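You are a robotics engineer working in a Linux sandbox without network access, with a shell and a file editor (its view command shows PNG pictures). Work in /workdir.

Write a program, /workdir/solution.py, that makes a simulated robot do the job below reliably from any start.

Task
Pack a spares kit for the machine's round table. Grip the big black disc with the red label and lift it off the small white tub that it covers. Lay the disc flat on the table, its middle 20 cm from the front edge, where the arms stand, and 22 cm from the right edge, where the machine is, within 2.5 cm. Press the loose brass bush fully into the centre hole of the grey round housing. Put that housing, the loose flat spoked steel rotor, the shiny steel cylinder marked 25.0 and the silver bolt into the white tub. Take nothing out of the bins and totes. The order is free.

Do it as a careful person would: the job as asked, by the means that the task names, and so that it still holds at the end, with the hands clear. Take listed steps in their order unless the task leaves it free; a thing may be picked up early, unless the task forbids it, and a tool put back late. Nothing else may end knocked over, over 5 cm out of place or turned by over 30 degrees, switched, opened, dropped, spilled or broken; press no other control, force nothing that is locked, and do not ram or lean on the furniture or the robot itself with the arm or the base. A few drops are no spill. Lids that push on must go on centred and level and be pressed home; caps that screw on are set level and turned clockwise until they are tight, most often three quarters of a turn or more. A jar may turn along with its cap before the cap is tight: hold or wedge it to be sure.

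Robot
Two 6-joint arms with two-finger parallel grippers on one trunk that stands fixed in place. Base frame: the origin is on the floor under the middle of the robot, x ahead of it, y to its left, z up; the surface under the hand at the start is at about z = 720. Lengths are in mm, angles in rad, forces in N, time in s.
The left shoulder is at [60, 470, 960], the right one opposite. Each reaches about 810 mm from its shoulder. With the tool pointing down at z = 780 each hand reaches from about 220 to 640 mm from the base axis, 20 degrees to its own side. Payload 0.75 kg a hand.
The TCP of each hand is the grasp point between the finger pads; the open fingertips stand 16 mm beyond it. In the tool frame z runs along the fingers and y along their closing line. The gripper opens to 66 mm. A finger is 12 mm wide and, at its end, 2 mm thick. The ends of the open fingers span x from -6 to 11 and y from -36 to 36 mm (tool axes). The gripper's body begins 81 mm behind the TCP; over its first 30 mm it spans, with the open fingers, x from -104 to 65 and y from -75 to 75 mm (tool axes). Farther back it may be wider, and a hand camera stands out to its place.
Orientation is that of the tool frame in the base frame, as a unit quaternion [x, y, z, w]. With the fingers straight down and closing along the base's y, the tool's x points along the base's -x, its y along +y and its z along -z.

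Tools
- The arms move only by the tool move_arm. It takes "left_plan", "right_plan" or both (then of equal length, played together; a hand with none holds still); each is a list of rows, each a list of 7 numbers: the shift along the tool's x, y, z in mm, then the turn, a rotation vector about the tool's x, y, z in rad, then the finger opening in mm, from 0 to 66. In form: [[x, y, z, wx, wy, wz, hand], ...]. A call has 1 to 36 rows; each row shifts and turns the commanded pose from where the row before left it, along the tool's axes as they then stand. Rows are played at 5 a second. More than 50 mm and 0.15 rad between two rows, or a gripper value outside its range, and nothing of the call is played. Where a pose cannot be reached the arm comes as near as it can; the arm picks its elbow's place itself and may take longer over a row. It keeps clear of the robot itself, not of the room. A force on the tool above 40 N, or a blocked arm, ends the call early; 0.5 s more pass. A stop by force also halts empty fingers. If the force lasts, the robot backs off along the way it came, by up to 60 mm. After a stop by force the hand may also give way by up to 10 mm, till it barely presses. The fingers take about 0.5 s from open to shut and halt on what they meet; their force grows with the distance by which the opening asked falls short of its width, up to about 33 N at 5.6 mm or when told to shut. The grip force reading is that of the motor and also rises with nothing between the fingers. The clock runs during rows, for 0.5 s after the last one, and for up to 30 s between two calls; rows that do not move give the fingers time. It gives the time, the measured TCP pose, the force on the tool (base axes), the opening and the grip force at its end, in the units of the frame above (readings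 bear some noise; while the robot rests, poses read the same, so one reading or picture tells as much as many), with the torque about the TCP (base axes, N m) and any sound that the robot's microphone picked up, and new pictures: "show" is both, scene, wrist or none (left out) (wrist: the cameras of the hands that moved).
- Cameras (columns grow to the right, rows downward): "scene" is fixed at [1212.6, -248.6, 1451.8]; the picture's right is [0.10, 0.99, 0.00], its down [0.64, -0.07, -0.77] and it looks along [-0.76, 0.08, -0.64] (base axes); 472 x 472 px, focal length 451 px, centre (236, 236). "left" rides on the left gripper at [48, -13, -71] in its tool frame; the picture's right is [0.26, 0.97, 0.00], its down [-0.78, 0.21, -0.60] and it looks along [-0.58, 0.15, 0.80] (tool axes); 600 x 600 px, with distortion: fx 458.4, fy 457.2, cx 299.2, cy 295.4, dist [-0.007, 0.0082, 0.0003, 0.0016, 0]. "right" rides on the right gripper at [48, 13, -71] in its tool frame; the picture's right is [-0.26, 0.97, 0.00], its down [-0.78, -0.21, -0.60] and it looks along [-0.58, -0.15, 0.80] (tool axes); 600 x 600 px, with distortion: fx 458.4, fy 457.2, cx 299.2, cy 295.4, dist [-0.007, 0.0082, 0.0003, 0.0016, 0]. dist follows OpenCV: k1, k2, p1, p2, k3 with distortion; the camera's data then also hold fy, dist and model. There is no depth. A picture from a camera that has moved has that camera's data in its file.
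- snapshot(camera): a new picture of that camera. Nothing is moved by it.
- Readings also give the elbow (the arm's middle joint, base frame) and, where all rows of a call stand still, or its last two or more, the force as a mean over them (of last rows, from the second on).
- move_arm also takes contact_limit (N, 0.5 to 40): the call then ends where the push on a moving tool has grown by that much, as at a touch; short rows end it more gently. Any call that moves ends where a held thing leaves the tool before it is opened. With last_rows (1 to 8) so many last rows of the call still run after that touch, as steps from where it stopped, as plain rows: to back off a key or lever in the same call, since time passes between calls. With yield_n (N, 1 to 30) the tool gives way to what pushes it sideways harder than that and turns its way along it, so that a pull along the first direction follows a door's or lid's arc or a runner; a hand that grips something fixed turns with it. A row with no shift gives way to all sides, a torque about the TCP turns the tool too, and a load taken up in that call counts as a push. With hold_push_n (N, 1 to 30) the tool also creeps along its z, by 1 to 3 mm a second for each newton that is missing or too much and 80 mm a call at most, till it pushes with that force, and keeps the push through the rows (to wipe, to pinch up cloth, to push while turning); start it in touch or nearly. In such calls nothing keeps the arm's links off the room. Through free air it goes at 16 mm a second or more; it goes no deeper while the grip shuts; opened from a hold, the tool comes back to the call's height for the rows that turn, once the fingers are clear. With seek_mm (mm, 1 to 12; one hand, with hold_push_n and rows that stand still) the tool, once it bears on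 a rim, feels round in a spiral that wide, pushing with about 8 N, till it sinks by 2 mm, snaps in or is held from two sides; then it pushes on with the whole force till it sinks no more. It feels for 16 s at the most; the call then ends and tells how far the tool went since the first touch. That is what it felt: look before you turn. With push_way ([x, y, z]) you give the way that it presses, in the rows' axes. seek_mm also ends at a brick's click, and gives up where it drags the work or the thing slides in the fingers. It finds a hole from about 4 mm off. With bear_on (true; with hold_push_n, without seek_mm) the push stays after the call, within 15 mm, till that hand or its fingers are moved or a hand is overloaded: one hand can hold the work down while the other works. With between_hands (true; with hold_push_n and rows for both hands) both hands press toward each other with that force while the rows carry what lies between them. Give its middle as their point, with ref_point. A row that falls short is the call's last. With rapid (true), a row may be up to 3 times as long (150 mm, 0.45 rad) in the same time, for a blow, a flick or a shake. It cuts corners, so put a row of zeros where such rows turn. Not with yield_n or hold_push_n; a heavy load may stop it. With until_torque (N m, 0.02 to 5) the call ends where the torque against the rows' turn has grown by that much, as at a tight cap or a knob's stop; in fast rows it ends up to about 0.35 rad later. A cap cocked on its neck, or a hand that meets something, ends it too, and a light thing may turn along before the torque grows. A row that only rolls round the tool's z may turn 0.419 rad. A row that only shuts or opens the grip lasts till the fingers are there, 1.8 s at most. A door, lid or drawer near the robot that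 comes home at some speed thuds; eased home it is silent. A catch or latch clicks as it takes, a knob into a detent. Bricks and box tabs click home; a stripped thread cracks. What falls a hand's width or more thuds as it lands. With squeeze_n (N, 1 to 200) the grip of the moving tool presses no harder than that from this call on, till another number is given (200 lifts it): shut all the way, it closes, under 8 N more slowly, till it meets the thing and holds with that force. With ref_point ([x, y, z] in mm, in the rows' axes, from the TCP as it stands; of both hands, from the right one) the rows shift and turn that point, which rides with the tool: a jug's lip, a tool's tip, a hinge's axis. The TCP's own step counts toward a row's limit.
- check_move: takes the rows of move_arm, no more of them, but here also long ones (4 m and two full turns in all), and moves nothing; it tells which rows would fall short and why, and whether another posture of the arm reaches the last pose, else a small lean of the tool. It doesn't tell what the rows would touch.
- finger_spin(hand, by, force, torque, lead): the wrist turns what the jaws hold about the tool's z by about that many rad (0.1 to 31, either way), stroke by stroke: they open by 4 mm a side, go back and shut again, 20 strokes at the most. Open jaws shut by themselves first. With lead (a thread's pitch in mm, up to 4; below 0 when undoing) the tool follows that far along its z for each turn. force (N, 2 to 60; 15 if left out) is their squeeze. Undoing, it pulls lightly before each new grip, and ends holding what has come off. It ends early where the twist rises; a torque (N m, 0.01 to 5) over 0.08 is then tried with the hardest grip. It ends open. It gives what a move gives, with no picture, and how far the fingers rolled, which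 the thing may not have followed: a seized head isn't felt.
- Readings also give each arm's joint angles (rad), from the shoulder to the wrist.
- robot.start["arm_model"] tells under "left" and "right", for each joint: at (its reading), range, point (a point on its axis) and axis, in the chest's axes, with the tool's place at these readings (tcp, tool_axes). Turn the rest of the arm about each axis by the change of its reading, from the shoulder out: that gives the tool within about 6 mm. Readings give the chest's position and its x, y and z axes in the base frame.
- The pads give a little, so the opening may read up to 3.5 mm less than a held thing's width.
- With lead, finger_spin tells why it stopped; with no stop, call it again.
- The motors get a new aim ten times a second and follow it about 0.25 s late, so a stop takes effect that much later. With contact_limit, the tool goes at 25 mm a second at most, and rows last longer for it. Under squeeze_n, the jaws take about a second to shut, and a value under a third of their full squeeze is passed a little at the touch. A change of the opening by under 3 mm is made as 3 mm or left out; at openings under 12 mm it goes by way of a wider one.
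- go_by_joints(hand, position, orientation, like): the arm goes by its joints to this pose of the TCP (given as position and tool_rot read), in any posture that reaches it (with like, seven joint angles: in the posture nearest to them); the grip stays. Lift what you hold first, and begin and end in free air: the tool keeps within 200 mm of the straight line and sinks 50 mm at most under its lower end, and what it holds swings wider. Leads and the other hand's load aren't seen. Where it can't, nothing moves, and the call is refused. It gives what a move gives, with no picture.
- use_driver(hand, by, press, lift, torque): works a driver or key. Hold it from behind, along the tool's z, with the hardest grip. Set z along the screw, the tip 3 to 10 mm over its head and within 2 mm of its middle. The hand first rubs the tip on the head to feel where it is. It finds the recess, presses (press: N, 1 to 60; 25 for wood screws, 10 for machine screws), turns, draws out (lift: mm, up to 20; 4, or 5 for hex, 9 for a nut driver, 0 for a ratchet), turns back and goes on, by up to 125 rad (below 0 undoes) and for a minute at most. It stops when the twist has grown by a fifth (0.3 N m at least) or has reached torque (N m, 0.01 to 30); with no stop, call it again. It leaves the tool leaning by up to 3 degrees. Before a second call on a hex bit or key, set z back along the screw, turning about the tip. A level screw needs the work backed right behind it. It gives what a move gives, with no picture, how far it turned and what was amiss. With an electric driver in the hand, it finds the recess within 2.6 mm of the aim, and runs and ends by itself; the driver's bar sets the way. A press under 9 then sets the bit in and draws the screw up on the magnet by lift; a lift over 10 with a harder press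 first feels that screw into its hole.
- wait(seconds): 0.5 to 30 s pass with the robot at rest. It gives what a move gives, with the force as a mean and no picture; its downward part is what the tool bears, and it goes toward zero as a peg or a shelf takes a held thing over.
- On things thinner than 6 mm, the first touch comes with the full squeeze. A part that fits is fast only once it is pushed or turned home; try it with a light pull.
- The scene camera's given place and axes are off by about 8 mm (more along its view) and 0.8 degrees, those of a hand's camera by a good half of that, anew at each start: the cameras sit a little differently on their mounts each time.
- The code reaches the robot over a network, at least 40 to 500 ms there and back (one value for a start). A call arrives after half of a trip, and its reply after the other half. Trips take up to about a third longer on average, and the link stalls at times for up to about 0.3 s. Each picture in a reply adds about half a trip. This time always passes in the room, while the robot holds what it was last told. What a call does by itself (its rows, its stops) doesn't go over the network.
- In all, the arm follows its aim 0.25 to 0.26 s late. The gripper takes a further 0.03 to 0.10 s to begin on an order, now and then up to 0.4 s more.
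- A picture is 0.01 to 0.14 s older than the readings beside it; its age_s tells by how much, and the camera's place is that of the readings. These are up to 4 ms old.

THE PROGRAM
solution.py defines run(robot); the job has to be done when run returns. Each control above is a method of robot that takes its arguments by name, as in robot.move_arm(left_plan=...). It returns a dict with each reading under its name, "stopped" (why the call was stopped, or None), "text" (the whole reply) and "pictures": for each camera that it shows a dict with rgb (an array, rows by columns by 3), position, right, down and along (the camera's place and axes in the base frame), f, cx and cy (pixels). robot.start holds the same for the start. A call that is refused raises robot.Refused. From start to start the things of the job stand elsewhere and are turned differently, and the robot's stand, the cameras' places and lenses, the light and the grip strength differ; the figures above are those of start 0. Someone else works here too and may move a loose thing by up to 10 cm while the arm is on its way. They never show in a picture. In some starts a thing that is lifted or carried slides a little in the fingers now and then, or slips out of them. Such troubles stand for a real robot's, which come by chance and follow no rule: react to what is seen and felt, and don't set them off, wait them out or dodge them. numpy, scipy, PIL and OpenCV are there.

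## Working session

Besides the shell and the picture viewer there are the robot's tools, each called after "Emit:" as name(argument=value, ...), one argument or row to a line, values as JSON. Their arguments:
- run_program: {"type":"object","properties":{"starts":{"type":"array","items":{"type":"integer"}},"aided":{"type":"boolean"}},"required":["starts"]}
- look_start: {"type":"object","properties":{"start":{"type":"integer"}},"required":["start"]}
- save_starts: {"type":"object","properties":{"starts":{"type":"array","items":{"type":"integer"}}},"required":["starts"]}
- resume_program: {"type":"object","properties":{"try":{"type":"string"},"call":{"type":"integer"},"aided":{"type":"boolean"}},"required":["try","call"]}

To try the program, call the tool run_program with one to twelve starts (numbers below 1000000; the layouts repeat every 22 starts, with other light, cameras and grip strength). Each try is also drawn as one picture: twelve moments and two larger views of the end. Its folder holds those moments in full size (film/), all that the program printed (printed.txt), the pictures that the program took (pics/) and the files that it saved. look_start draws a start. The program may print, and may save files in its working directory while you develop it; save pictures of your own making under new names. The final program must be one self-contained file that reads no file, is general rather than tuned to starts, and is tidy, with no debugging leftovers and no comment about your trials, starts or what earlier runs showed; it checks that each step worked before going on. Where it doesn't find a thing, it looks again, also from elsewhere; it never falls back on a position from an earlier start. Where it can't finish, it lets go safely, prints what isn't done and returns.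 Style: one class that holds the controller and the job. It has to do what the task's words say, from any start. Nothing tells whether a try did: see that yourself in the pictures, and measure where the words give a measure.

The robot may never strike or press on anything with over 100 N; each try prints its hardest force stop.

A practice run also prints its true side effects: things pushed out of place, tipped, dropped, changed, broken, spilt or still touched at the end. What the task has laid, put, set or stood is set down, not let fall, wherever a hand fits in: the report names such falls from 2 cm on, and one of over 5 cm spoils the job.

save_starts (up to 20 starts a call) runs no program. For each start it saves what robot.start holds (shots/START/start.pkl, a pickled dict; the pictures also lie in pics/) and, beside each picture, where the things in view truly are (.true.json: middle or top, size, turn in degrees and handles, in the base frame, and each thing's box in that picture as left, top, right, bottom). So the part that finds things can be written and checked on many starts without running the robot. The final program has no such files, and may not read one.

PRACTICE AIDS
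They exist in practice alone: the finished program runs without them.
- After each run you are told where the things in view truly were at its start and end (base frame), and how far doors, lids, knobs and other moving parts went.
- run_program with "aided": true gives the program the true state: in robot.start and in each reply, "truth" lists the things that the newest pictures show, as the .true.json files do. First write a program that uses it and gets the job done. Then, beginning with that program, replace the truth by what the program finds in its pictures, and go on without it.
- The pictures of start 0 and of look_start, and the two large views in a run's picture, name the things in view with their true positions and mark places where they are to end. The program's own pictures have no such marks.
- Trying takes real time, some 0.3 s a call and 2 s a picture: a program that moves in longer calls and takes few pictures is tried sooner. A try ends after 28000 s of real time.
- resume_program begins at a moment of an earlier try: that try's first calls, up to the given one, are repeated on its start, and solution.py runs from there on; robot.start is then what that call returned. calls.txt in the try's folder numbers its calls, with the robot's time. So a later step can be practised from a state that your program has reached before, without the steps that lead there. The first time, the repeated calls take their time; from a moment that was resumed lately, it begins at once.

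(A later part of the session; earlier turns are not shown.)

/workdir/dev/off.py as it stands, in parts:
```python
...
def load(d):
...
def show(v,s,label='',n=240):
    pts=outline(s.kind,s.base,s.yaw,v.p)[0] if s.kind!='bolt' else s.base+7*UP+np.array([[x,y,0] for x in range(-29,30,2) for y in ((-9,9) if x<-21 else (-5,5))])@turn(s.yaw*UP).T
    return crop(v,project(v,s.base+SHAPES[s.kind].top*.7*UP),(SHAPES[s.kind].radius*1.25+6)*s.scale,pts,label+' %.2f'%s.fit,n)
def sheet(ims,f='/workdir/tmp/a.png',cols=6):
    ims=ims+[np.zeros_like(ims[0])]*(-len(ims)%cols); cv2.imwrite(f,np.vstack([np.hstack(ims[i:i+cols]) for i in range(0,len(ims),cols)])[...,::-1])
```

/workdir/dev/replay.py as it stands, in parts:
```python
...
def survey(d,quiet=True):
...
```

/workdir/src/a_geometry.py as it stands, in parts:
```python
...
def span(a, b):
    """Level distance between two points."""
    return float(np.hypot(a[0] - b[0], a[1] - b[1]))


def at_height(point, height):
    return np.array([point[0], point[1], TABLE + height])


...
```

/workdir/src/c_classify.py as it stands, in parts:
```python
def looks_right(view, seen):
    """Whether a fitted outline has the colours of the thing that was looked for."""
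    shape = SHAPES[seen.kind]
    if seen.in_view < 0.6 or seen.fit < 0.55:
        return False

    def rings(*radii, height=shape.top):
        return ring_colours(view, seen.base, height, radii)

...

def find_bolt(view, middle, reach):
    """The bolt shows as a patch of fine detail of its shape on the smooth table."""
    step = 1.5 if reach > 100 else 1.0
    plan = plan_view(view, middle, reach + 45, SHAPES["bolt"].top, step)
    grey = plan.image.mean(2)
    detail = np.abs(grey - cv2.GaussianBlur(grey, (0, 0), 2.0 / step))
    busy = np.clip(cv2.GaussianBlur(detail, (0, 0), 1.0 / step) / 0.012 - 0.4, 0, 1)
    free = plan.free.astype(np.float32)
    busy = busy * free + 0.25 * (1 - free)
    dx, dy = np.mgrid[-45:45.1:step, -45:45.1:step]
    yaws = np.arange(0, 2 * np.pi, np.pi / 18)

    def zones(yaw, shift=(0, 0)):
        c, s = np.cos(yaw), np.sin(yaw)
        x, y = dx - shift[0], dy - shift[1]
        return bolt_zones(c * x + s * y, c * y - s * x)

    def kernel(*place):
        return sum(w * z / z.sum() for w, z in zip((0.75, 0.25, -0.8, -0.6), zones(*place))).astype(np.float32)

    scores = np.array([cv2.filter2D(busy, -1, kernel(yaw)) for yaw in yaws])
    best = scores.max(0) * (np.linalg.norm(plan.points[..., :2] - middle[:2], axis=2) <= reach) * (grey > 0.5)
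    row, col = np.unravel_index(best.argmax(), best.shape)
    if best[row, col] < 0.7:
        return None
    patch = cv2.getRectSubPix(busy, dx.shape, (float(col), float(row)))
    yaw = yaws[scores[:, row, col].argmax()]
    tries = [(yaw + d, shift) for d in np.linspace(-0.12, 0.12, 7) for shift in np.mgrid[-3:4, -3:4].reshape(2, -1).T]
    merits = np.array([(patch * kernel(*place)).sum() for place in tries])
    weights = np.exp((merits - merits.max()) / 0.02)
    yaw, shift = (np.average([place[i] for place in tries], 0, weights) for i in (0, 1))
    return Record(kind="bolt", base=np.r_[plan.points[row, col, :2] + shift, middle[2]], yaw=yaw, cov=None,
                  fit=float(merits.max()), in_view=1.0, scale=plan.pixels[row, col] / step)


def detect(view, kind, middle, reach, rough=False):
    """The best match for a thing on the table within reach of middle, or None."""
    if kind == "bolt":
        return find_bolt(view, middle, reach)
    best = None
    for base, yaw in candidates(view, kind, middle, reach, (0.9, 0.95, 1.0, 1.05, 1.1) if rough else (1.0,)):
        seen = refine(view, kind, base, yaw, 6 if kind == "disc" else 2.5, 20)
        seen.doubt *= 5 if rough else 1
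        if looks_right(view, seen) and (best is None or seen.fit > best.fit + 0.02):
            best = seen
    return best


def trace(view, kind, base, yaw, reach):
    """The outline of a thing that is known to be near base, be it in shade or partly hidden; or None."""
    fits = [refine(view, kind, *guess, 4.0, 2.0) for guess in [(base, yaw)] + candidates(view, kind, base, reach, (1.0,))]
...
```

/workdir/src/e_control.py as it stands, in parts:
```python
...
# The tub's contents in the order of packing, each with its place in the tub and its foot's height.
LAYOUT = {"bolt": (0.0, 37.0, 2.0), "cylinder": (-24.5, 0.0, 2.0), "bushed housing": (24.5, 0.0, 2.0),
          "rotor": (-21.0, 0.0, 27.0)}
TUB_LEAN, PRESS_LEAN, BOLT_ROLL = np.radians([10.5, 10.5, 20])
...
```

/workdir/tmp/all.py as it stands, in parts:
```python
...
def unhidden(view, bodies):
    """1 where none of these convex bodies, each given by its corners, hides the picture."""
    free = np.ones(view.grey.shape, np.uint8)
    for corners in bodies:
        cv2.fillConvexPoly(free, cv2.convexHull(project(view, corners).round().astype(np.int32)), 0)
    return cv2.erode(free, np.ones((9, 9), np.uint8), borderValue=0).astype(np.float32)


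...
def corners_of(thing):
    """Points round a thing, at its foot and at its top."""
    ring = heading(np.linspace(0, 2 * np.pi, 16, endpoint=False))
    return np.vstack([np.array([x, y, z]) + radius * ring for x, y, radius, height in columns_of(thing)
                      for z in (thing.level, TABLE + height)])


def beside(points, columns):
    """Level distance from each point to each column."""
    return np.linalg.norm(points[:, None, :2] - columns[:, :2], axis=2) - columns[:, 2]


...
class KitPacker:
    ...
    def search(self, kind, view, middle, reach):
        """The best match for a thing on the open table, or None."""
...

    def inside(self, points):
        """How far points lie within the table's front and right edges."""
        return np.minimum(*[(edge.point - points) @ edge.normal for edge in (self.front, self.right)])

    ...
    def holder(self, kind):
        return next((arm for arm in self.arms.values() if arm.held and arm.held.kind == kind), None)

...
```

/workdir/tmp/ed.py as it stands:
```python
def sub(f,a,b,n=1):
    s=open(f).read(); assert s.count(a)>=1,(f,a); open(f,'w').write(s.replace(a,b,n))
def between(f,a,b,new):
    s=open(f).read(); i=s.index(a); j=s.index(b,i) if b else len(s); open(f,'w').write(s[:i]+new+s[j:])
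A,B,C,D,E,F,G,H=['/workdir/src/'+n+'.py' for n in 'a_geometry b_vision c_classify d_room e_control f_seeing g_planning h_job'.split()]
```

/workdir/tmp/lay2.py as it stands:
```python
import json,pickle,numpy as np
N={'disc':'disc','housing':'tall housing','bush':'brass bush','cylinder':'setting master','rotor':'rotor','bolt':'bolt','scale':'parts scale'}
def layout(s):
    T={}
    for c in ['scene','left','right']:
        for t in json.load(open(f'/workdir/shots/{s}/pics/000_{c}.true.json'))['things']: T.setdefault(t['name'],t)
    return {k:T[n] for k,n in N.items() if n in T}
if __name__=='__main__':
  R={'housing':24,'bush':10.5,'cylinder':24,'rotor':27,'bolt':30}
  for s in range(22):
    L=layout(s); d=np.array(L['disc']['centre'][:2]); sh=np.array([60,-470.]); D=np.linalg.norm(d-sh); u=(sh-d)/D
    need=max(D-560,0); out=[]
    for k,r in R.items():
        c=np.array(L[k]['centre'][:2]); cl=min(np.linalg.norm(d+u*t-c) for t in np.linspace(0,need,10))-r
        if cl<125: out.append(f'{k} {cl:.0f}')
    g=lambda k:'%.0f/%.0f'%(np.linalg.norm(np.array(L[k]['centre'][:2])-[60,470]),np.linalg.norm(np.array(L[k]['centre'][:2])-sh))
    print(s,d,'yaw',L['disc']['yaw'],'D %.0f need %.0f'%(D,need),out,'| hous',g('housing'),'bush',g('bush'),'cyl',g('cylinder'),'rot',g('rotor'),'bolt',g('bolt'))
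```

View /workdir/tmp/a.png

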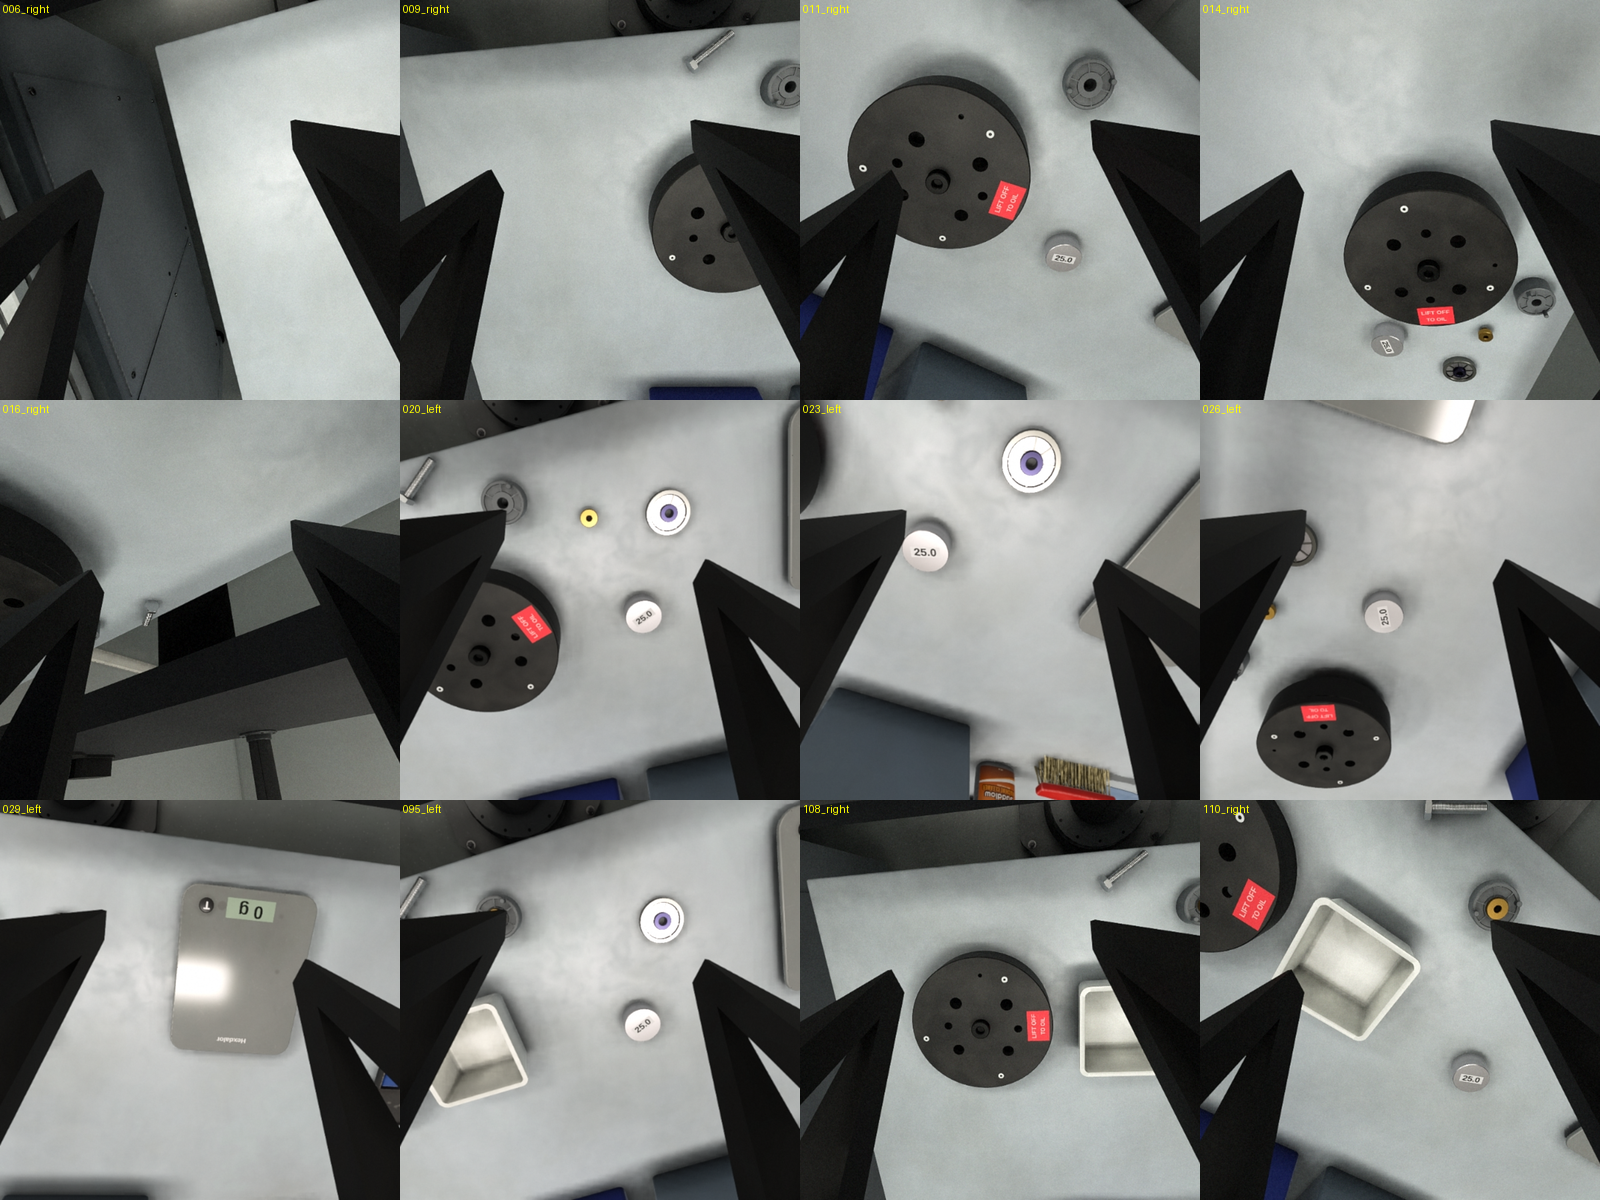

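```bash
cd /workdir; cat > tmp/t30.py <<'EOF'
import sys; sys.path.insert(0,'/workdir/dev'); sys.path.insert(0,'/workdir/tmp')
from lay2 import layout
import numpy as np, json
for s in range(22):
    L=layout(s); 
    T={}
    for c in ['scene','left','right']:
        for t in json.load(open(f'/workdir/shots/{s}/pics/000_{c}.true.json'))['things']: T.setdefault(t['name'],t)
    tb=[t for n,t in T.items() if 'stores table' in n][0]
    a,b=tb['top'][:2] if 'top' in tb else tb['centre'][:2]
    print(s,'front',a-200,'right',b-450,{k:(int(v['centre'][0]),int(v['centre'][1])) for k,v in L.items()},'bolt yaw',L['bolt']['yaw'])
EOF
python tmp/t30.py; grep -v "  mv" runs/024_start3/out.txt | cut -c1-200 | tail -90
```

```text
[13] mount right namespace(shift=array([ 0.5, -1.3, -3.5]), merit=np.float64(1.0))
[22] mount left namespace(shift=array([ 2.7,  4.4, -4.3]), merit=np.float64(0.9833333333333333))
[22] edges namespace(point=array([ 264.2, -200.4,  720. ]), normal=array([-1., -0.,  0.])) namespace(point=array([ 412.9, -555.5,  720. ]), normal=array([-0., -1.,  0.])) goal [ 464.4 -335.7  720. ] b
[22]     disc [ 488.1 -144.1  745. ] truth err [-1.9 -5.1]
[22]     housing [305.5 -29.5 720. ] truth err [-2.5 -3.5]
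[22]     bush [377.9  17.3 720. ] truth err [-2.1 -3.7]
[22]     cylinder [472.1  76.8 720. ] truth err [-0.9 -4.2]
[22]     rotor [466.9 180.7 720. ] truth err [-1.1 -3.3]
[22]     bolt [ 335.5 -171.3  720. ] truth err [-3.5 -6.3]
[22]     left [-0.4  0.4 -1.1  1.8  1.7 -2. ] [ 0.5  2.3 -0.1] [-0.3 -0.1  0. ]
[22]     right [ 0.5  0.6 -0.8 -2.5  1.8 -1.2] [-0.5 -2.3  3.7] [-0.3  0.2 -0. ]
[22] grip disc right lean 5.0 yaw 37.29 cost 0.66 draw [-15.9 -12.1   0. ] []
[26]   see disc [ 488.  -144.8  745.1] yaw -0 fit 1.00 view 0.45 truth ([490.0, -139.0, 773.0], 745.0, -90.0, 0)
[26]       -> [ 488.  -144.3  745. ]
[43]   see disc [ 464.6 -335.   719.7] yaw 0 fit 1.00 view 0.93 truth ([468.0, -330.0, 748.0], 720.0, -109.0, 0)
[43]       -> [ 464.6 -335.   720. ]
[45]   see tub [ 472.2 -156.9  719.6] yaw -0 fit 1.00 view 1.00 truth ([473.0, -152.0, 750.0], 720.0, -90.0, 0)
[45]       -> [ 472. -157.  720.]
[45] grip bush left lean 10.0 yaw -54.9 cost 0.46 draw [0. 0. 0.] []
[49]   see bush [378.8  15.1 717.4] yaw 0 fit 0.97 view 1.00 truth ([380.0, 21.0, 726.0], 720.0, -90.0, 0)
[49]       -> [377.3  17.  719.9]
[51]   see bush [377.1  17.6 719.8] yaw 0 fit 0.96 view 1.00 truth ([380.0, 21.0, 726.0], 720.0, -90.0, 0)
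[51]       -> [377.6  17.5 720. ]
[58]   see bush [306.3 -31.4 783.4] yaw 0 fit 1.00 view 0.76 truth ([310.0, -29.0, 789.0], 782.0, -100.0, 1)
[58] offset [ 6.8  0.  25.3] [ 6.2  0.1 25.6]
[58]   see housing [304.6 -29.4 720.9] yaw -0 fit 0.93 view 0.85 truth ([308.0, -26.0, 735.0], 720.0, 72.0, 0)
[58]       -> [305.  -29.7 720.2]
[60]   see bush [303.9 -30.  753.5] yaw 0 fit 1.00 view 0.76 truth ([307.0, -27.0, 760.0], 753.0, -100.0, 1)
[60] offset [ 6.2  0.1 25.6] [ 6.   0.1 25.8]
[60]   see housing [304.8 -29.4 720.7] yaw -0 fit 0.90 view 0.64 truth ([308.0, -26.0, 735.0], 720.0, 72.0, 0)
[60]       -> [305.1 -29.6 720.2]
[62]   press 16.0 [302.3 -25.6 763.5] [4.6, -9.1, 13.3]
[64]   see bush [301.6 -23.8 738.7] yaw -0 fit 1.00 view 0.75 truth ([305.0, -21.0, 745.0], 738.0, -105.0, 1)
[64] offset [ 6.   0.1 25.8] [ 5.4  0.2 24. ]
[64]   see housing [301.7 -24.  720.8] yaw -0 fit 0.78 view 0.49 truth ([305.0, -21.0, 735.0], 720.0, 70.0, 0)
[64]       -> [302.2 -24.7 720.3]
[64] rel [-0.3  0.5 18.4]
[70]   press 25.0 [301.8 -23.9 768.1] [4.6, -8.9, 23.1]
[71] top press [-1.5  4.   0.2]
[74] proud -1.02 {'name': 'brass bush', 'centre': [303.0, -17.0, 743.0], 'size': [21.0, 21.0, 13.0], 'yaw': -105.0, 'tilt': 0, 'foot_top_z': [736.0, 749.0]}
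[74] grip bolt right lean 0.0 yaw -20.0 cost 6.05 draw [0. 0. 0.] []
[78]   see bolt [ 338.2 -172.   720. ] yaw 159 fit 0.87 view 1.00 truth ([339.0, -165.0, 729.0], 720.0, 160.0, 0)
[78]       -> [ 338.2 -172.   720. ]
[86]   see tub [ 471.1 -157.4  721.1] yaw 0 fit 0.88 view 0.50 truth ([473.0, -152.0, 750.0], 720.0, -90.0, 0)
[86]       -> [ 470.4 -157.3  720.2]
[94]   see tub [ 473.2 -152.8  718.5] yaw 0 fit 1.00 view 1.00 truth ([475.0, -149.0, 750.0], 720.0, -90.0, 0)
[94]       -> [ 472.1 -153.4  719.9]
[94] grip cylinder left lean 20.0 yaw -43.72 cost 3.94 draw [0. 0. 0.] []
[97]   see cylinder [473.3  76.3 718.1] yaw 0 fit 0.98 view 1.00 truth ([473.0, 81.0, 732.0], 720.0, -142.0, 0)
[97]       -> [472.2  77.  719.8]
[99]   see cylinder [472.6  76.6 719.6] yaw 0 fit 0.88 view 1.00 truth ([473.0, 81.0, 732.0], 720.0, -142.0, 0)
[99]       -> [472.3  76.8 719.9]
[106] stopover cylinder [375. -30. 720.]
[111] grip cylinder right lean 5.0 yaw 39.2 cost 0.4 draw [0. 0. 0.] []
[114]   see cylinder [376.  -32.9 718.5] yaw 0 fit 1.00 view 1.00 truth ([378.0, -29.0, 732.0], 720.0, -141.0, 0)
[114]       -> [375.6 -33.1 719.9]
[116]   see cylinder [375.7 -33.  719.8] yaw 0 fit 0.98 view 1.00 truth ([378.0, -29.0, 732.0], 720.0, -141.0, 0)
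[116]       -> [375.7 -33.  719.9]
[124]   see tub [ 472.8 -153.4  720.6] yaw 0 fit 0.90 view 0.66 truth ([475.0, -149.0, 750.0], 720.0, -90.0, 0)
[124]       -> [ 472.  -154.1  720.3]
[132]   see tub [ 474.4 -151.1  718.6] yaw -0 fit 0.99 view 1.00 truth ([477.0, -146.0, 750.0], 720.0, -90.0, 0)
[132]       -> [ 473.5 -151.6  719.9]
[132] grip bushed housing right lean 5.0 yaw 61.46 cost 0.44 draw [0. 0. 0.] []
[134]   see bushed housing [299.1 -22.7 721.2] yaw -0 fit 0.88 view 1.00 truth ([303.0, -17.0, 735.0], 720.0, 70.0, 0)
[134]       -> [299.9 -22.5 720.1]
[136]   see bushed housing [299.6 -23.  721.4] yaw -0 fit 0.78 view 1.00 truth ([303.0, -17.0, 735.0], 720.0, 70.0, 0)
[136]       -> [300.7 -23.6 720.5]
[143]   see tub [ 474.  -152.8  720.8] yaw -0 fit 0.93 view 0.65 truth ([477.0, -146.0, 750.0], 720.0, -90.0, 0)
[143]       -> [ 473.6 -153.4  720.4]
[151]   see tub [ 477.8 -152.   717.7] yaw -0 fit 1.00 view 1.00 truth ([480.0, -147.0, 750.0], 720.0, -90.0, 0)
[151]       -> [ 476.5 -152.6  719.8]
[151] grip rotor left lean 5.0 yaw -35.64 cost 2.02 draw [0. 0. 0.] []
[154]   see rotor [468.5 180.6 717.8] yaw 0 fit 0.80 view 1.00 truth ([468.0, 184.0, 726.0], 720.0, 73.0, 0)
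[154]       -> [467.6 180.9 719.8]
[156]   see rotor [467.  180.8 719. ] yaw 0 fit 0.64 view 1.00 truth ([468.0, 184.0, 726.0], 720.0, 73.0, 0)
[156]       -> [466.7 180.9 719.7]
[161] stopover rotor [330.   0. 720.]
[166] grip rotor right lean 5.0 yaw 60.03 cost 0.38 draw [0. 0. 0.] []
[169]   see rotor [331.4  -5.3 717.7] yaw 0 fit 0.85 view 1.00 truth ([333.0, 1.0, 726.0], 720.0, 48.0, 0)
[169]       -> [330.9  -5.8 719.8]
[171]   see rotor [330.8  -6.3 721.4] yaw -0 fit 0.64 view 1.00 truth ([333.0, 1.0, 726.0], 720.0, 48.0, 0)
[171]       -> [331.   -5.9 720.4]
[180]   see tub [ 476.3 -153.6  720.7] yaw -0 fit 0.88 view 0.66 truth ([480.0, -147.0, 750.0], 720.0, -90.0, 0)
[180]       -> [ 475.8 -154.1  720.3]
[188]   see tub [ 477.6 -151.9  717.5] yaw -1 fit 1.00 view 1.00 truth ([481.0, -147.0, 750.0], 720.0, -90.0, 0)
[188]       -> [ 476.3 -152.6  719.8]Traceback (most recent call last):
  File "/workdir/tmp/t30.py", line 9, in <module>
    tb=[t for n,t in T.items() if 'stores table' in n][0]
       ~~~~~~~~~~~~~~~~~~~~~~~~~~~~~~~~~~~~~~~~~~~~~~~^^^
IndexError: list index out of range
```

```bash
cd /workdir; cat > tmp/t30.py <<'EOF'
import sys; sys.path.insert(0,'/workdir/dev'); sys.path.insert(0,'/workdir/tmp')
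from lay2 import layout
import numpy as np, json
for s in range(22):
    L=layout(s); 
    print(s,{k:(int(v['centre'][0]),int(v['centre'][1])) for k,v in L.items()},'bolt yaw',L['bolt']['yaw'])
EOF
python tmp/t30.py; grep -n "  mv" runs/024_start3/out.txt | sed -n '28,200p' | cut -c1-150 | awk 'NR>12' | head -60
```

```text
0 {'disc': (540, -162), 'housing': (369, -25), 'bush': (430, -2), 'cylinder': (475, 62), 'rotor': (528, 176), 'bolt': (365, -327), 'scale': (480, 318)} bolt yaw 2.0
1 {'disc': (592, -100), 'housing': (377, -123), 'bush': (482, 60), 'cylinder': (536, 125), 'rotor': (657, 174), 'bolt': (451, -191)} bolt yaw 65.0
2 {'disc': (522, 0), 'housing': (324, 77), 'bush': (412, 160), 'cylinder': (495, 266), 'rotor': (323, 299), 'bolt': (402, 32)} bolt yaw -117.0
3 {'disc': (490, -139), 'housing': (308, -26), 'bush': (380, 21), 'cylinder': (473, 81), 'rotor': (468, 184), 'bolt': (339, -165), 'scale': (430, 341)} bolt yaw 160.0
4 {'disc': (521, -100), 'housing': (331, -46), 'bush': (411, 60), 'cylinder': (595, 80), 'rotor': (524, 228), 'bolt': (290, -208)} bolt yaw 26.0
5 {'disc': (490, -10), 'housing': (294, 121), 'bush': (380, 150), 'cylinder': (631, 170), 'rotor': (541, 247), 'bolt': (337, 51), 'scale': (430, 470)} bolt yaw -125.0
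6 {'disc': (559, -50), 'housing': (368, 76), 'bush': (449, 110), 'cylinder': (524, 113), 'rotor': (426, 279), 'bolt': (436, -28)} bolt yaw -54.0
7 {'disc': (490, -44), 'housing': (327, -25), 'bush': (380, 116), 'cylinder': (507, 190), 'rotor': (355, 205), 'bolt': (325, -86), 'scale': (430, 436)} bolt yaw 169.0
8 {'disc': (440, -90), 'housing': (289, -19), 'bush': (330, 70), 'cylinder': (469, 108), 'rotor': (348, 164), 'bolt': (244, -104)} bolt yaw 123.0
9 {'disc': (490, -209), 'housing': (331, -49), 'bush': (380, -49), 'cylinder': (560, 47), 'rotor': (441, 114), 'bolt': (373, -202), 'scale': (430, 271)} bolt yaw -17.0
10 {'disc': (558, -50), 'housing': (377, -24), 'bush': (448, 110), 'cylinder': (512, 115), 'rotor': (477, 234), 'bolt': (441, -112)} bolt yaw 85.0
11 {'disc': (490, -127), 'housing': (355, -24), 'bush': (380, 33), 'cylinder': (500, 200), 'rotor': (357, 189), 'bolt': (350, -171)} bolt yaw 166.0
12 {'disc': (497, 0), 'housing': (341, 95), 'bush': (387, 160), 'cylinder': (456, 152), 'rotor': (394, 282), 'bolt': (393, -125), 'scale': (437, 480)} bolt yaw 36.0
13 {'disc': (540, -146), 'housing': (491, -12), 'bush': (430, 14), 'cylinder': (547, 62), 'rotor': (583, 143), 'bolt': (399, -317), 'scale': (480, 334)} bolt yaw -79.0
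14 {'disc': (494, 0), 'housing': (272, 138), 'bush': (384, 160), 'cylinder': (483, 218), 'rotor': (354, 278), 'bolt': (273, 0), 'scale': (434, 480)} bolt yaw 126.0
15 {'disc': (521, -50), 'housing': (294, 66), 'bush': (411, 110), 'cylinder': (543, 226), 'rotor': (390, 250), 'bolt': (362, -172), 'scale': (461, 430)} bolt yaw -120.0
16 {'disc': (478, -50), 'housing': (348, 28), 'bush': (368, 110), 'cylinder': (537, 151), 'rotor': (400, 282), 'bolt': (336, -190), 'scale': (418, 430)} bolt yaw -88.0
17 {'disc': (521, 0), 'housing': (260, 100), 'bush': (411, 160), 'cylinder': (489, 295), 'rotor': (402, 344), 'bolt': (269, 3), 'scale': (461, 480)} bolt yaw -136.0
18 {'disc': (440, -74), 'housing': (271, 45), 'bush': (330, 86), 'cylinder': (606, 95), 'rotor': (277, 163), 'bolt': (243, -250), 'scale': (380, 406)} bolt yaw -151.0
19 {'disc': (536, 0), 'housing': (307, 126), 'bush': (426, 160), 'cylinder': (478, 194), 'rotor': (466, 322), 'bolt': (403, -136)} bolt yaw 58.0
20 {'disc': (440, -15), 'housing': (257, 21), 'bush': (330, 145), 'cylinder': (530, 232), 'rotor': (277, 267), 'bolt': (245, -164), 'scale': (380, 465)} bolt yaw -26.0
21 {'disc': (617, -100), 'housing': (437, 17), 'bush': (507, 60), 'cylinder': (594, 46), 'rotor': (594, 234), 'bolt': (557, -239)} bolt yaw 43.0
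83:[79]   mv r t 195.9 to [ 347. -175.  774.] err [-0.5 -0.6  1.3] D 411 F [-1.0, 0.3, -0.9] gap 28.0  
84:[80]   mv r t 197.7 to [ 347. -175.  759.] err [-0.5  0.2  0.6] D 412 F [-4.6, -3.8, -1.3] gap 28.0  
85:[81]   mv r t 199.9 to [ 347. -175.  739.] err [0.  0.  0.7] D 412 F [0.9, 1.6, -0.2] gap 28.0  
86:[84]   mv r t 204.6 to [ 347. -175.  754.] err [-0.3  0.2 -0.2] D 412 F [1.9, 2.2, -3.2] gap 8.4 bolt 
87:[85]   mv r t 209.5 to [ 446. -155.  815.] err [-0.4  0.6 -0.8] D 502 F [2.9, 3.2, -3.3] gap 8.4 bolt 
90:[87]   mv r t 212.9 to [ 465. -127.  812.] err [-0.5  0.7  0.6] D 492 F [-3.4, -1.3, -2.7] gap 8.4 bolt 
91:[88]   mv r t 216.6 to [ 465. -127.  739.] err [0.6 2.3 4.6] D 491 F [-7.6, -4.5, 0.0] gap 8.4 bolt 
92:[91]   mv r t 222.5 to [ 467. -124.  842.] err [0.6 1.2 0.4] D 497 F [-4.6, -4.1, -3.0] gap 22.4  
93:[93]   mv r t 227.6 to [ 399. -183.  960.] err [2.  0.4 0.3] D 498 F [-2.1, -2.6, -3.2] gap 66.0  
97:[95]   mv r t 232.4 to [ 300. -420. 1000.] err [0.6 1.7 0.6] D 344 F [6.5, -1.0, 2.7] gap 66.0  
98:[96]   mv l t 237.5 to [449.  98. 833.] err [-0.2 -0.7  1.7] D 475 F [-3.3, 4.1, -2.8] gap 65.6  
101:[98]   mv l t 240.5 to [465.  84. 772.] err [-1.4  0.6  0. ] D 489 F [9.8, -8.0, -2.0] gap 65.6  
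104:[100]   mv l t 242.7 to [465.  84. 772.] err [-1.9  0.1 -1.4] D 490 F [-3.4, 2.6, -2.3] gap 65.6  
105:[101]   mv l t 244.5 to [465.  84. 772.] err [-0.5  2.4 -1.2] D 491 F [-0.7, -0.2, -3.9] gap 65.6  
106:[102]   mv l t 246.3 to [465.  84. 772.] err [ 0.4  0.7 -0.3] D 492 F [4.9, -4.5, -2.5] gap 65.6  
107:[103]   mv l t 248.8 to [471.  78. 749.] err [-0.1 -0.6  1.3] D 500 F [2.8, -2.3, -1.5] gap 65.6  
108:[106]   mv l t 253.4 to [471.  77. 764.] err [ 0.7 -0.3 -0.1] D 500 F [0.3, 0.8, -3.9] gap 47.2 cylinder 
110:[107]   mv l t 257.1 to [375. -30. 770.] err [-0.1  0.1 -1.2] D 524 F [3.6, -7.1, -6.6] gap 47.2 cylinder 
111:[108]   mv l t 259.5 to [375. -30. 748.] err [ 0.7 -2.   3.7] D 525 F [3.4, -6.1, -3.5] gap 47.2 cylinder 
112:[111]   mv l t 264.4 to [375. -32. 797.] err [-0.2 -0.9  4.5] D 525 F [-3.1, 3.8, -2.4] gap 66.0  
114:[112]   mv l t 270.6 to [ 300.  420. 1000.] err [-0.3  2.   2. ] D 344 F [-2.2, 0.3, -3.3] gap 66.0  
115:[113]   mv r t 276.1 to [371. -36. 837.] err [-1.4 -0.5 -1.1] D 522 F [5.9, 8.8, -0.2] gap 66.0  
118:[115]   mv r t 278.9 to [376. -33. 771.] err [ 0.8 -2.4 -1.4] D 523 F [-5.3, -7.6, -3.1] gap 66.0  
121:[117]   mv r t 281.1 to [376. -33. 771.] err [-0.8 -0.2 -0.3] D 521 F [4.0, 6.4, -1.5] gap 66.0  
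122:[118]   mv r t 283.3 to [377. -32. 748.] err [2.  1.5 1.2] D 526 F [4.3, 4.5, -2.4] gap 66.0  
123:[119]   mv r t 285.2 to [377. -32. 748.] err [-1.1 -1.  -0. ] D 524 F [-3.2, -3.6, -0.3] gap 66.0  
124:[122]   mv r t 289.9 to [377. -32. 762.] err [-0.9 -1.7 -4.1] D 524 F [2.8, 2.9, -6.5] gap 47.2 cylinder 
125:[123]   mv r t 295.9 to [ 445. -153.  824.] err [1.9 1.6 1.3] D 491 F [2.9, 3.9, -3.5] gap 47.2 cylinder 
128:[125]   mv r t 298.5 to [ 449. -154.  822.] err [ 0.4 -0.8 -1.5] D 492 F [1.5, 0.6, -5.5] gap 47.2 cylinder 
129:[126]   mv r t 301.9 to [ 449. -154.  749.] err [2.1 2.  3.5] D 489 F [-1.4, -1.6, -4.1] gap 47.2 cylinder 
130:[129]   mv r t 307.8 to [ 451. -152.  849.] err [1.4 0.9 4.8] D 499 F [4.5, 5.1, -2.1] gap 54.2  
131:[131]   mv r t 312.3 to [ 401. -180.  960.] err [1.8 2.3 4.1] D 502 F [7.9, 7.1, 3.7] gap 66.0  
135:[133]   mv r t 316.6 to [299. -30. 836.] err [ 0.7 -0.6  2.1] D 489 F [1.8, 3.1, -2.4] gap 66.0  
138:[135]   mv r t 319.4 to [300. -23. 776.] err [-0.1 -3.7 -2.2] D 487 F [-2.9, -5.8, -2.4] gap 66.0  
141:[137]   mv r t 321.6 to [300. -24. 776.] err [ 0.4 -0.3  0.4] D 490 F [0.8, 0.4, -0.7] gap 66.0  
142:[138]   mv r t 324.1 to [302. -22. 746.] err [-0.5  0.3 -1.2] D 493 F [4.4, 8.5, -4.6] gap 66.0  
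143:[141]   mv r t 328.8 to [301. -22. 759.] err [0.3 0.6 3.3] D 493 F [-4.5, -7.0, -1.2] gap 46.2 bushed housing 
144:[142]   mv r t 334.6 to [ 447. -152.  820.] err [-1.6  0.2 -1.6] D 492 F [0.1, 0.0, -5.7] gap 46.2 bushed housing 
147:[144]   mv r t 337.4 to [ 500. -153.  818.] err [1.3 0.7 0.1] D 533 F [2.8, 2.2, -3.7] gap 46.2 bushed housing 
148:[145]   mv r t 341.1 to [ 500. -153.  745.] err [ 1.8 -0.   4. ] D 530 F [-12.9, -10.8, 0.8] gap 46.2 bushed housing 
149:[148]   mv r t 346.9 to [ 502. -153.  846.] err [0.5 0.2 0.1] D 538 F [-3.4, -2.8, -2.9] gap 54.2  
150:[150]   mv r t 351.4 to [ 402. -179.  960.] err [-0.5  0.2  0.1] D 500 F [-0.3, 0.2, -2.6] gap 66.0  
154:[152]   mv r t 356.2 to [ 300. -420. 1000.] err [ 2.6 -0.1 -0.3] D 344 F [8.7, 0.2, 1.9] gap 66.0  
155:[153]   mv l t 360.9 to [460. 183. 830.] err [-1.2  0.9 -0. ] D 480 F [3.5, 0.1, -1.2] gap 66.0  
158:[155]   mv l t 363.9 to [468. 181. 760.] err [-2.3  0.5 -3. ] D 481 F [-9.0, 6.2, -2.2] gap 66.0  
161:[157]   mv l t 366.1 to [467. 181. 760.] err [-0.6 -0.3 -0.5] D 482 F [0.2, -0.3, -2.1] gap 66.0  
162:[158]   mv l t 368.3 to [468. 180. 740.] err [-0.  -0.1  0.5] D 484 F [-6.6, 6.2, -1.1] gap 66.0  
163:[161]   mv l t 373.0 to [469. 179. 755.] err [ 0.9 -0.3 -0.8] D 484 F [9.0, -7.2, -3.2] gap 52.4 rotor 
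165:[162]   mv l t 377.9 to [331.  -2. 761.] err [-0.4  1.5 -0.6] D 526 F [2.9, -4.7, -2.7] gap 52.4 rotor 
166:[163]   mv l t 380.1 to [331.  -2. 739.] err [ 0.1 -1.5  2.5] D 528 F [-3.7, 6.6, -0.3] gap 52.4 rotor 
167:[166]   mv l t 385.0 to [331.  -4. 787.] err [-0.6 -2.   2.7] D 528 F [4.7, -8.0, 0.0] gap 66.0  
169:[167]   mv l t 390.9 to [ 300.  420. 1000.] err [-0.1  0.7  1.6] D 343 F [-3.6, 0.1, -1.8] gap 66.0  
170:[168]   mv r t 396.7 to [327.  -6. 830.] err [-1.7 -1.8 -0.1] D 521 F [-3.6, -6.3, -2.2] gap 66.0  
173:[170]   mv r t 399.7 to [331.  -5. 760.] err [ 1.  -1.1 -0.1] D 520 F [4.8, 7.7, -1.0] gap 66.0  
176:[172]   mv r t 401.9 to [331.  -6. 761.] err [0.5 0.4 2.4] D 521 F [-1.6, -1.6, -0.1] gap 66.0  
177:[173]   mv r t 403.7 to [331.  -6. 761.] err [-0.3 -0.7 -0.6] D 521 F [-1.9, -5.8, -3.8] gap 66.0  
178:[174]   mv r t 405.9 to [332.  -4. 741.] err [0.3 0.2 1.9] D 523 F [1.6, 2.3, -1.2] gap 66.0  
179:[175]   mv r t 407.8 to [332.  -4. 741.] err [0.4 0.6 0.8] D 523 F [-5.2, -10.0, -0.5] gap 66.0  
180:[178]   mv r t 412.4 to [332.  -3. 756.] err [ 0.4  0.7 -0.1] D 523 F [2.5, 4.8, -2.9] gap 52.0 rotor 
181:[179]   mv r t 419.1 to [ 452. -152.  816.] err [ 0.4  1.7 -0.2] D 496 F [9.1, 8.9, -1.9] gap 52.0 rotor 
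```

View /workdir/runs/024_start3/film.png

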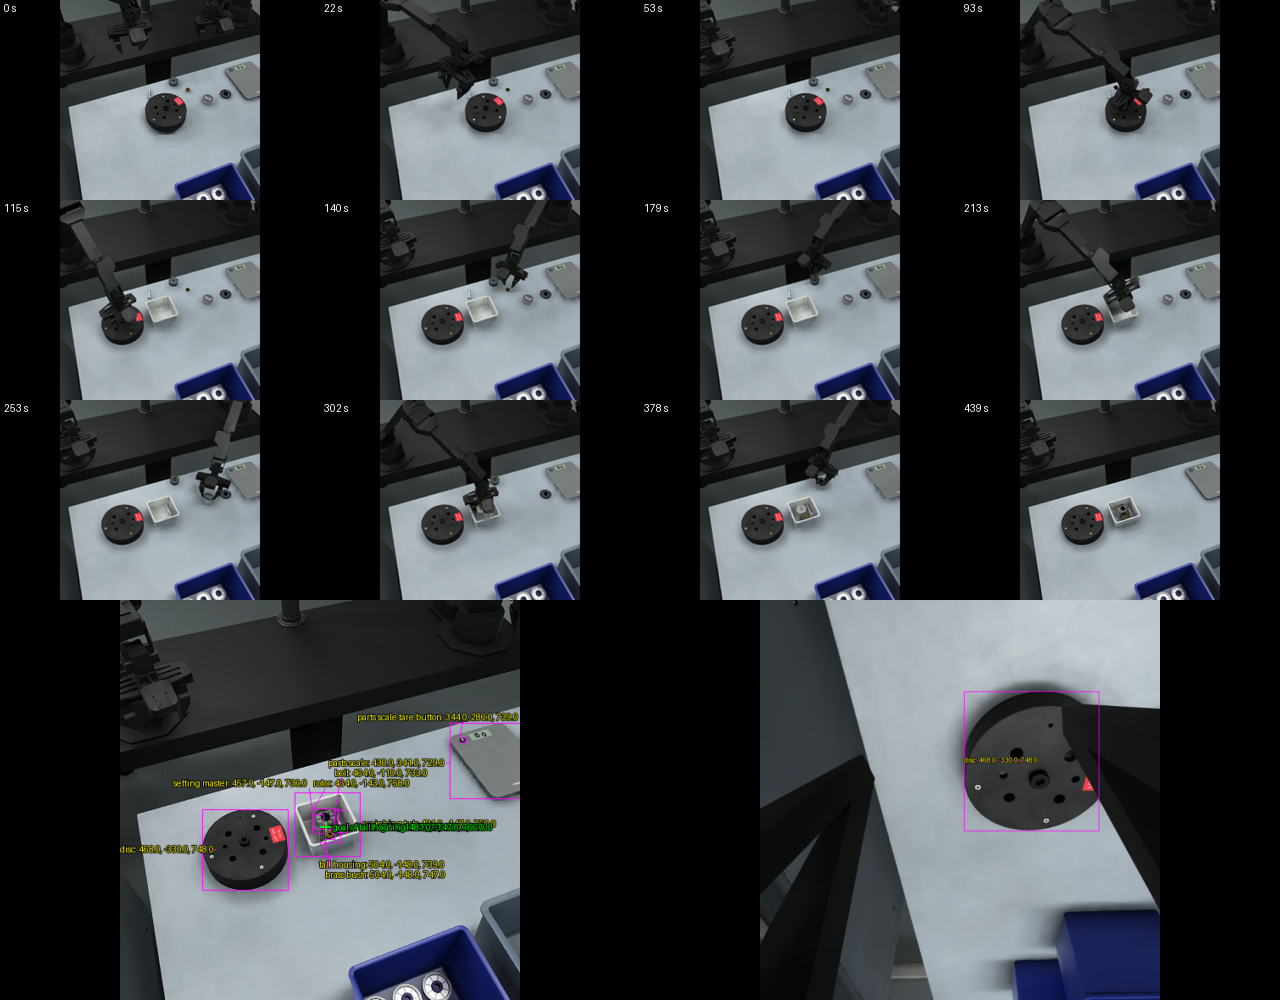

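```bash
cd /workdir; cat > tmp/e1.py <<'EOF'
import sys; sys.path.insert(0,'/workdir/tmp')
from ed import *
sub(C,'def find_bolt(view, middle, reach):','def find_bolt(view, middle, reach, on_table):')
sub(C,'    free = plan.free.astype(np.float32)\n','    free = (plan.free * on_table(plan.points)).astype(np.float32)\n')
sub(C,'''    if kind == "bolt":
        return find_bolt(view, middle, reach)
    best = None
''','''    best = None
''')
sub(C,'"""The best match for a thing on the table within reach of middle, or None."""','"""The best match for a round thing or the tub within reach of middle, or None."""')
between(F,'''        if kind == "bolt":
            others''','''    def inside(''','''        if kind == "bolt":
            others = [corners_of(thing) for other, thing in self.things.items() if other != kind
                      and (thing.base - view.p) @ view.rot[:, 2] > 50 and not self.holder(other)]
            seen = find_bolt(Record(**{**vars(view), "free": view.free * unhidden(view, others)}), middle, reach,
                             lambda points: self.inside(points) > 9)
        else:
            seen = detect(view, kind, middle, reach)
        if seen and beside(seen.base[None], self.fixtures).min() > 5 and (
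                self.front is None or self.inside(seen.base) > 0):
            return seen
        return None

''')
sub(E,'''LAYOUT = {"bolt": (0.0, 37.0, 2.0), "cylinder": (-24.5, 0.0, 2.0), "bushed housing": (24.5, 0.0, 2.0),
          "rotor": (-21.0, 0.0, 27.0)}''','''LAYOUT = {"bolt": (0.0, 37.0, 3.5), "cylinder": (-24.5, 0.0, 3.5), "bushed housing": (24.5, 0.0, 3.5),
          "rotor": (-21.0, 0.0, 28.5)}''')
sub(C,'    if best[row, col] < 0.7:\n        return None\n    patch','    if best[row, col] < BOLT_MIN:\n        return None\n    patch')
sub(C,'def looks_right(','BOLT_MIN = 0.7\n\n\ndef looks_right(')
EOF
python tmp/e1.py; cat > tmp/t31.py <<'EOF'
import sys; sys.path.insert(0,'/workdir/dev')
from replay import *
import lib
lib.BOLT_MIN=0.3
ims=[]
for d in sys.argv[1:]:
    try: J,V,G,L=survey(d)
    except Exception as e: print(d,'ERR',repr(e)); continue
    t=V[-1].truth.get('bolt'); out=[]
    for v in V:
        s=J.search('bolt',v,at_height((450,0),0),400)
        if s: 
            ok=t and span(s.base,t['centre'])<30; out.append(f"{v.i}:{s.fit:.2f}{'' if ok else 'x'}")
            if ok or s.fit>.5: ims.append(show(v,s,f'{d[4:]} {v.i} {"ok" if ok else "FP"}',200))
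    print(d,t and t['centre'],out)
sheet(ims,cols=8)
EOF
ls -d runs/01[1-9]* runs/02*; python tmp/t31.py 024_start8 024_start3 018_start8 017_start2 012_start0 012_start15 2>&1 | tail
```

```text
runs/011_start0
runs/012_start0
runs/012_start15
runs/012_start2
runs/013_start2
runs/014_start2
runs/015_start2
runs/016_start2
runs/017_start2
runs/018_start3
runs/018_start8
runs/019_start3
runs/019_start8
runs/020_start8
runs/021_start8
runs/022_start8
runs/023_start8
runs/024_start3
runs/024_start8
024_start8 [244.0, -104.0, 729.0] ['7:0.85', '11:0.36x', '13:0.47', '16:0.70', '18:0.56x', '20:0.61x', '22:0.68x']
024_start3 [339.0, -165.0, 729.0] ['7:0.87', '9:0.98', '11:0.63', '13:0.64', '16:0.64x', '18:0.67x', '20:0.62', '22:0.60x']
018_start8 [244.0, -104.0, 729.0] ['7:0.85', '11:0.34x', '13:0.48', '16:0.68', '18:0.58x', '20:0.59x', '22:0.65x']
017_start2 [402.0, 32.0, 729.0] ['9:0.83', '11:0.75', '16:0.89', '18:0.85', '20:0.76', '22:0.60x']
012_start0 [365.0, -327.0, 729.0] ['5:0.31x', '7:0.86', '9:0.45x', '11:0.83', '13:0.78', '15:0.36x', '18:0.53x', '20:0.61x', '22:0.71x']
012_start15 [362.0, -172.0, 729.0] ['7:0.96', '9:0.96', '11:0.75', '13:0.60', '18:0.74x', '20:0.80x', '22:0.69']
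```

View /workdir/tmp/a.png

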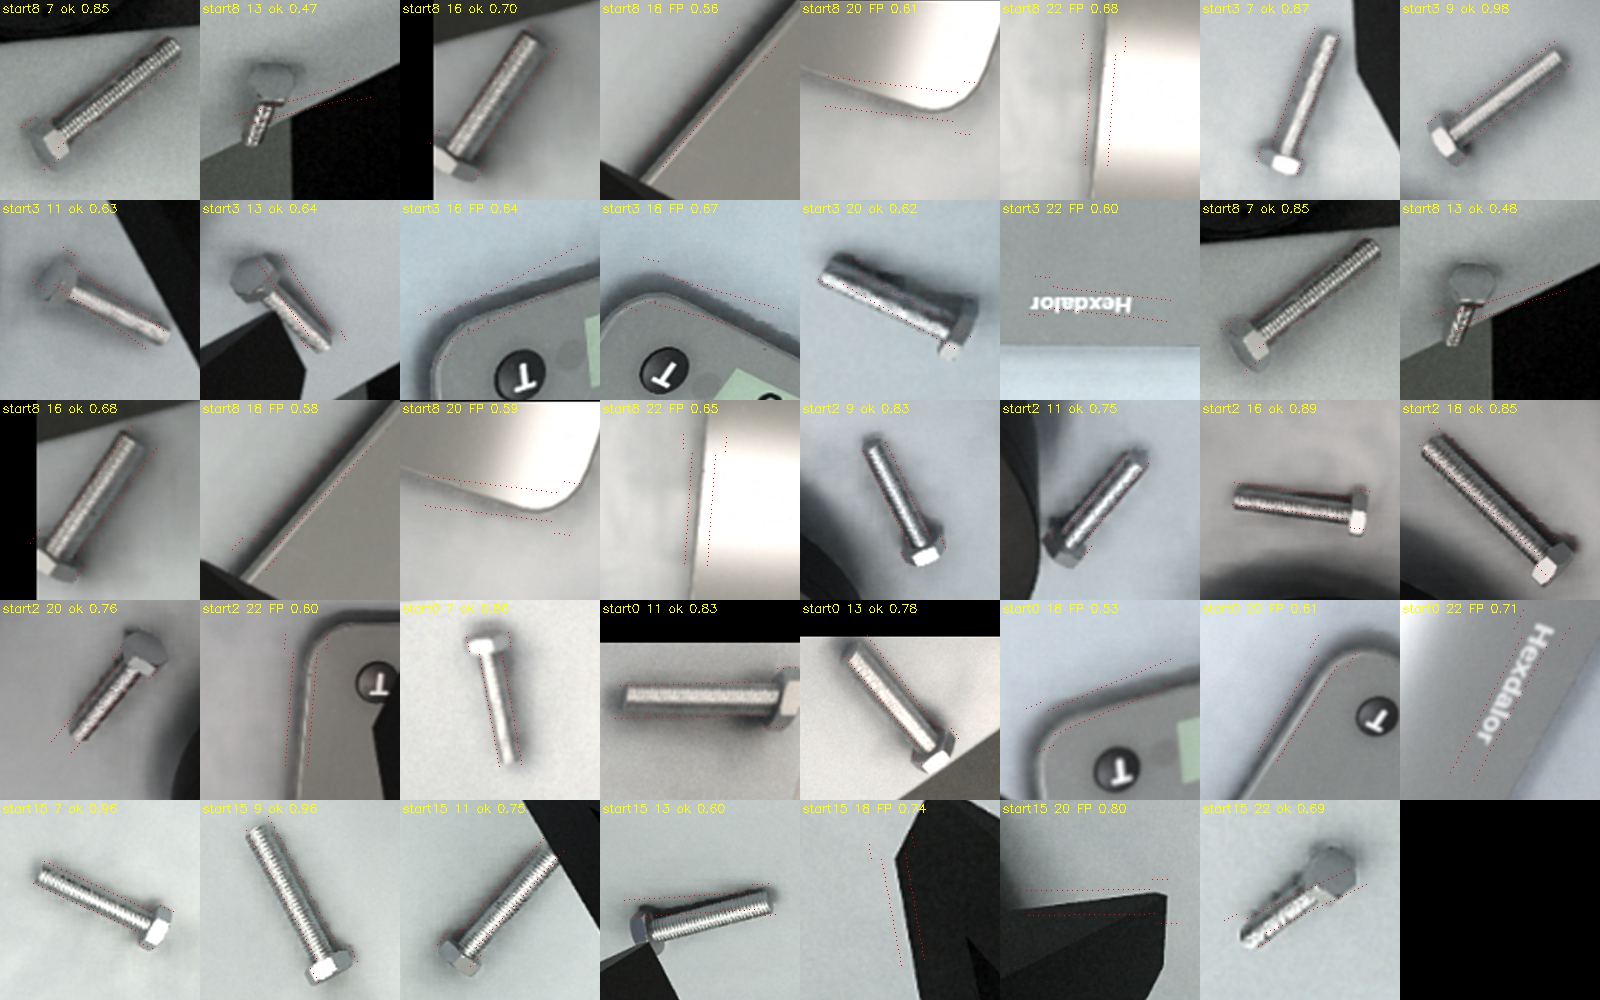

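```bash
cd /workdir; cat > tmp/e1.py <<'EOF'
import sys; sys.path.insert(0,'/workdir/tmp')
from ed import *
sub(C,'    free = (plan.free * on_table(plan.points)).astype(np.float32)\n','    free = cv2.erode((plan.free * on_table(plan.points)).astype(np.float32), np.ones((5, 5)))\n')
sub(F,'self.inside(points) > 9','self.inside(points) > 6')
sub(C,'''    patch = cv2.getRectSubPix(busy, dx.shape, (float(col), float(row)))
    yaw = yaws[scores[:, row, col].argmax()]
''','''    patch, levels, shown = (cv2.getRectSubPix(a, dx.shape, (float(col), float(row))) for a in (busy, grey, free))
    yaw = yaws[scores[:, row, col].argmax()]
    shank, wings, flanks, _ = zones(yaw)
    left = np.cos(yaw) * dy > np.sin(yaw) * dx
    table = [np.median(levels[side]) for side in (flanks & left & (shown > 0.5), flanks & ~left & (shown > 0.5))
             if side.sum() > 0.1 * flanks.sum()]
    DBG[:] = [np.round(table, 2), round(float(np.percentile(levels[shank | wings], 10) / max(table + [0.01])), 2)]
''')
sub(C,'BOLT_MIN = 0.7\n','BOLT_MIN = 0.7\nDBG = []\n')
sub('/workdir/tmp/t31.py','''{'' if ok else 'x'}")''','''{'' if ok else 'x'} {lib.DBG[0]*100} {lib.DBG[1]}") if s.fit>.55 else 0''')
EOF
python tmp/e1.py; python tmp/t31.py 024_start8 024_start3 017_start2 012_start0 012_start15 2>&1 | tail
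```

```text
024_start8 [244.0, -104.0, 729.0] ['7:0.85 [93. 91.] 0.74', '16:0.64 [89. 92.] 0.77', '18:0.56x [85. 94.] 0.59', '20:0.61x [105. 107.] 0.83', '22:0.68x [117. 104.] 0.79']
024_start3 [339.0, -165.0, 729.0] ['7:0.88 [105.  99.] 0.81', '9:0.98 [104.  95.] 0.78', '11:0.64 [97. 92.] 0.82', '13:0.61 [ 84. 104.] 0.71', '16:0.64x [98. 83.] 0.67', '18:0.67x [97. 83.] 0.67', '20:0.62 [ 75. 104.] 0.69', '22:0.60x [88. 87.] 1.0']
017_start2 [402.0, 32.0, 729.0] ['9:0.83 [ 94. 100.] 0.75', '11:0.78 [85. 99.] 0.75', '16:0.89 [ 94. 102.] 0.7', '18:0.83 [93. 99.] 0.58', '20:0.76 [92. 96.] 0.77', '22:0.60x [ 89. 101.] 0.78']
012_start0 [365.0, -327.0, 729.0] ['7:0.86 [ 98. 104.] 0.78', '11:0.79 [97. 97.] 0.78', '13:0.74 [ 97. 102.] 0.73', '20:0.61x [ 86. 100.] 0.73', '22:0.71x [85. 88.] 0.98']
012_start15 [362.0, -172.0, 729.0] ['7:0.96 [102. 103.] 0.79', '9:0.94 [101. 102.] 0.76', '11:0.73 [93. 94.] 0.73', '13:0.61 [98. 99.] 0.59', '18:0.73x [ 43. 103.] 0.42', '20:0.76x [ 49. 101.] 0.49', '22:0.69 [ 90. 104.] 0.8']
```

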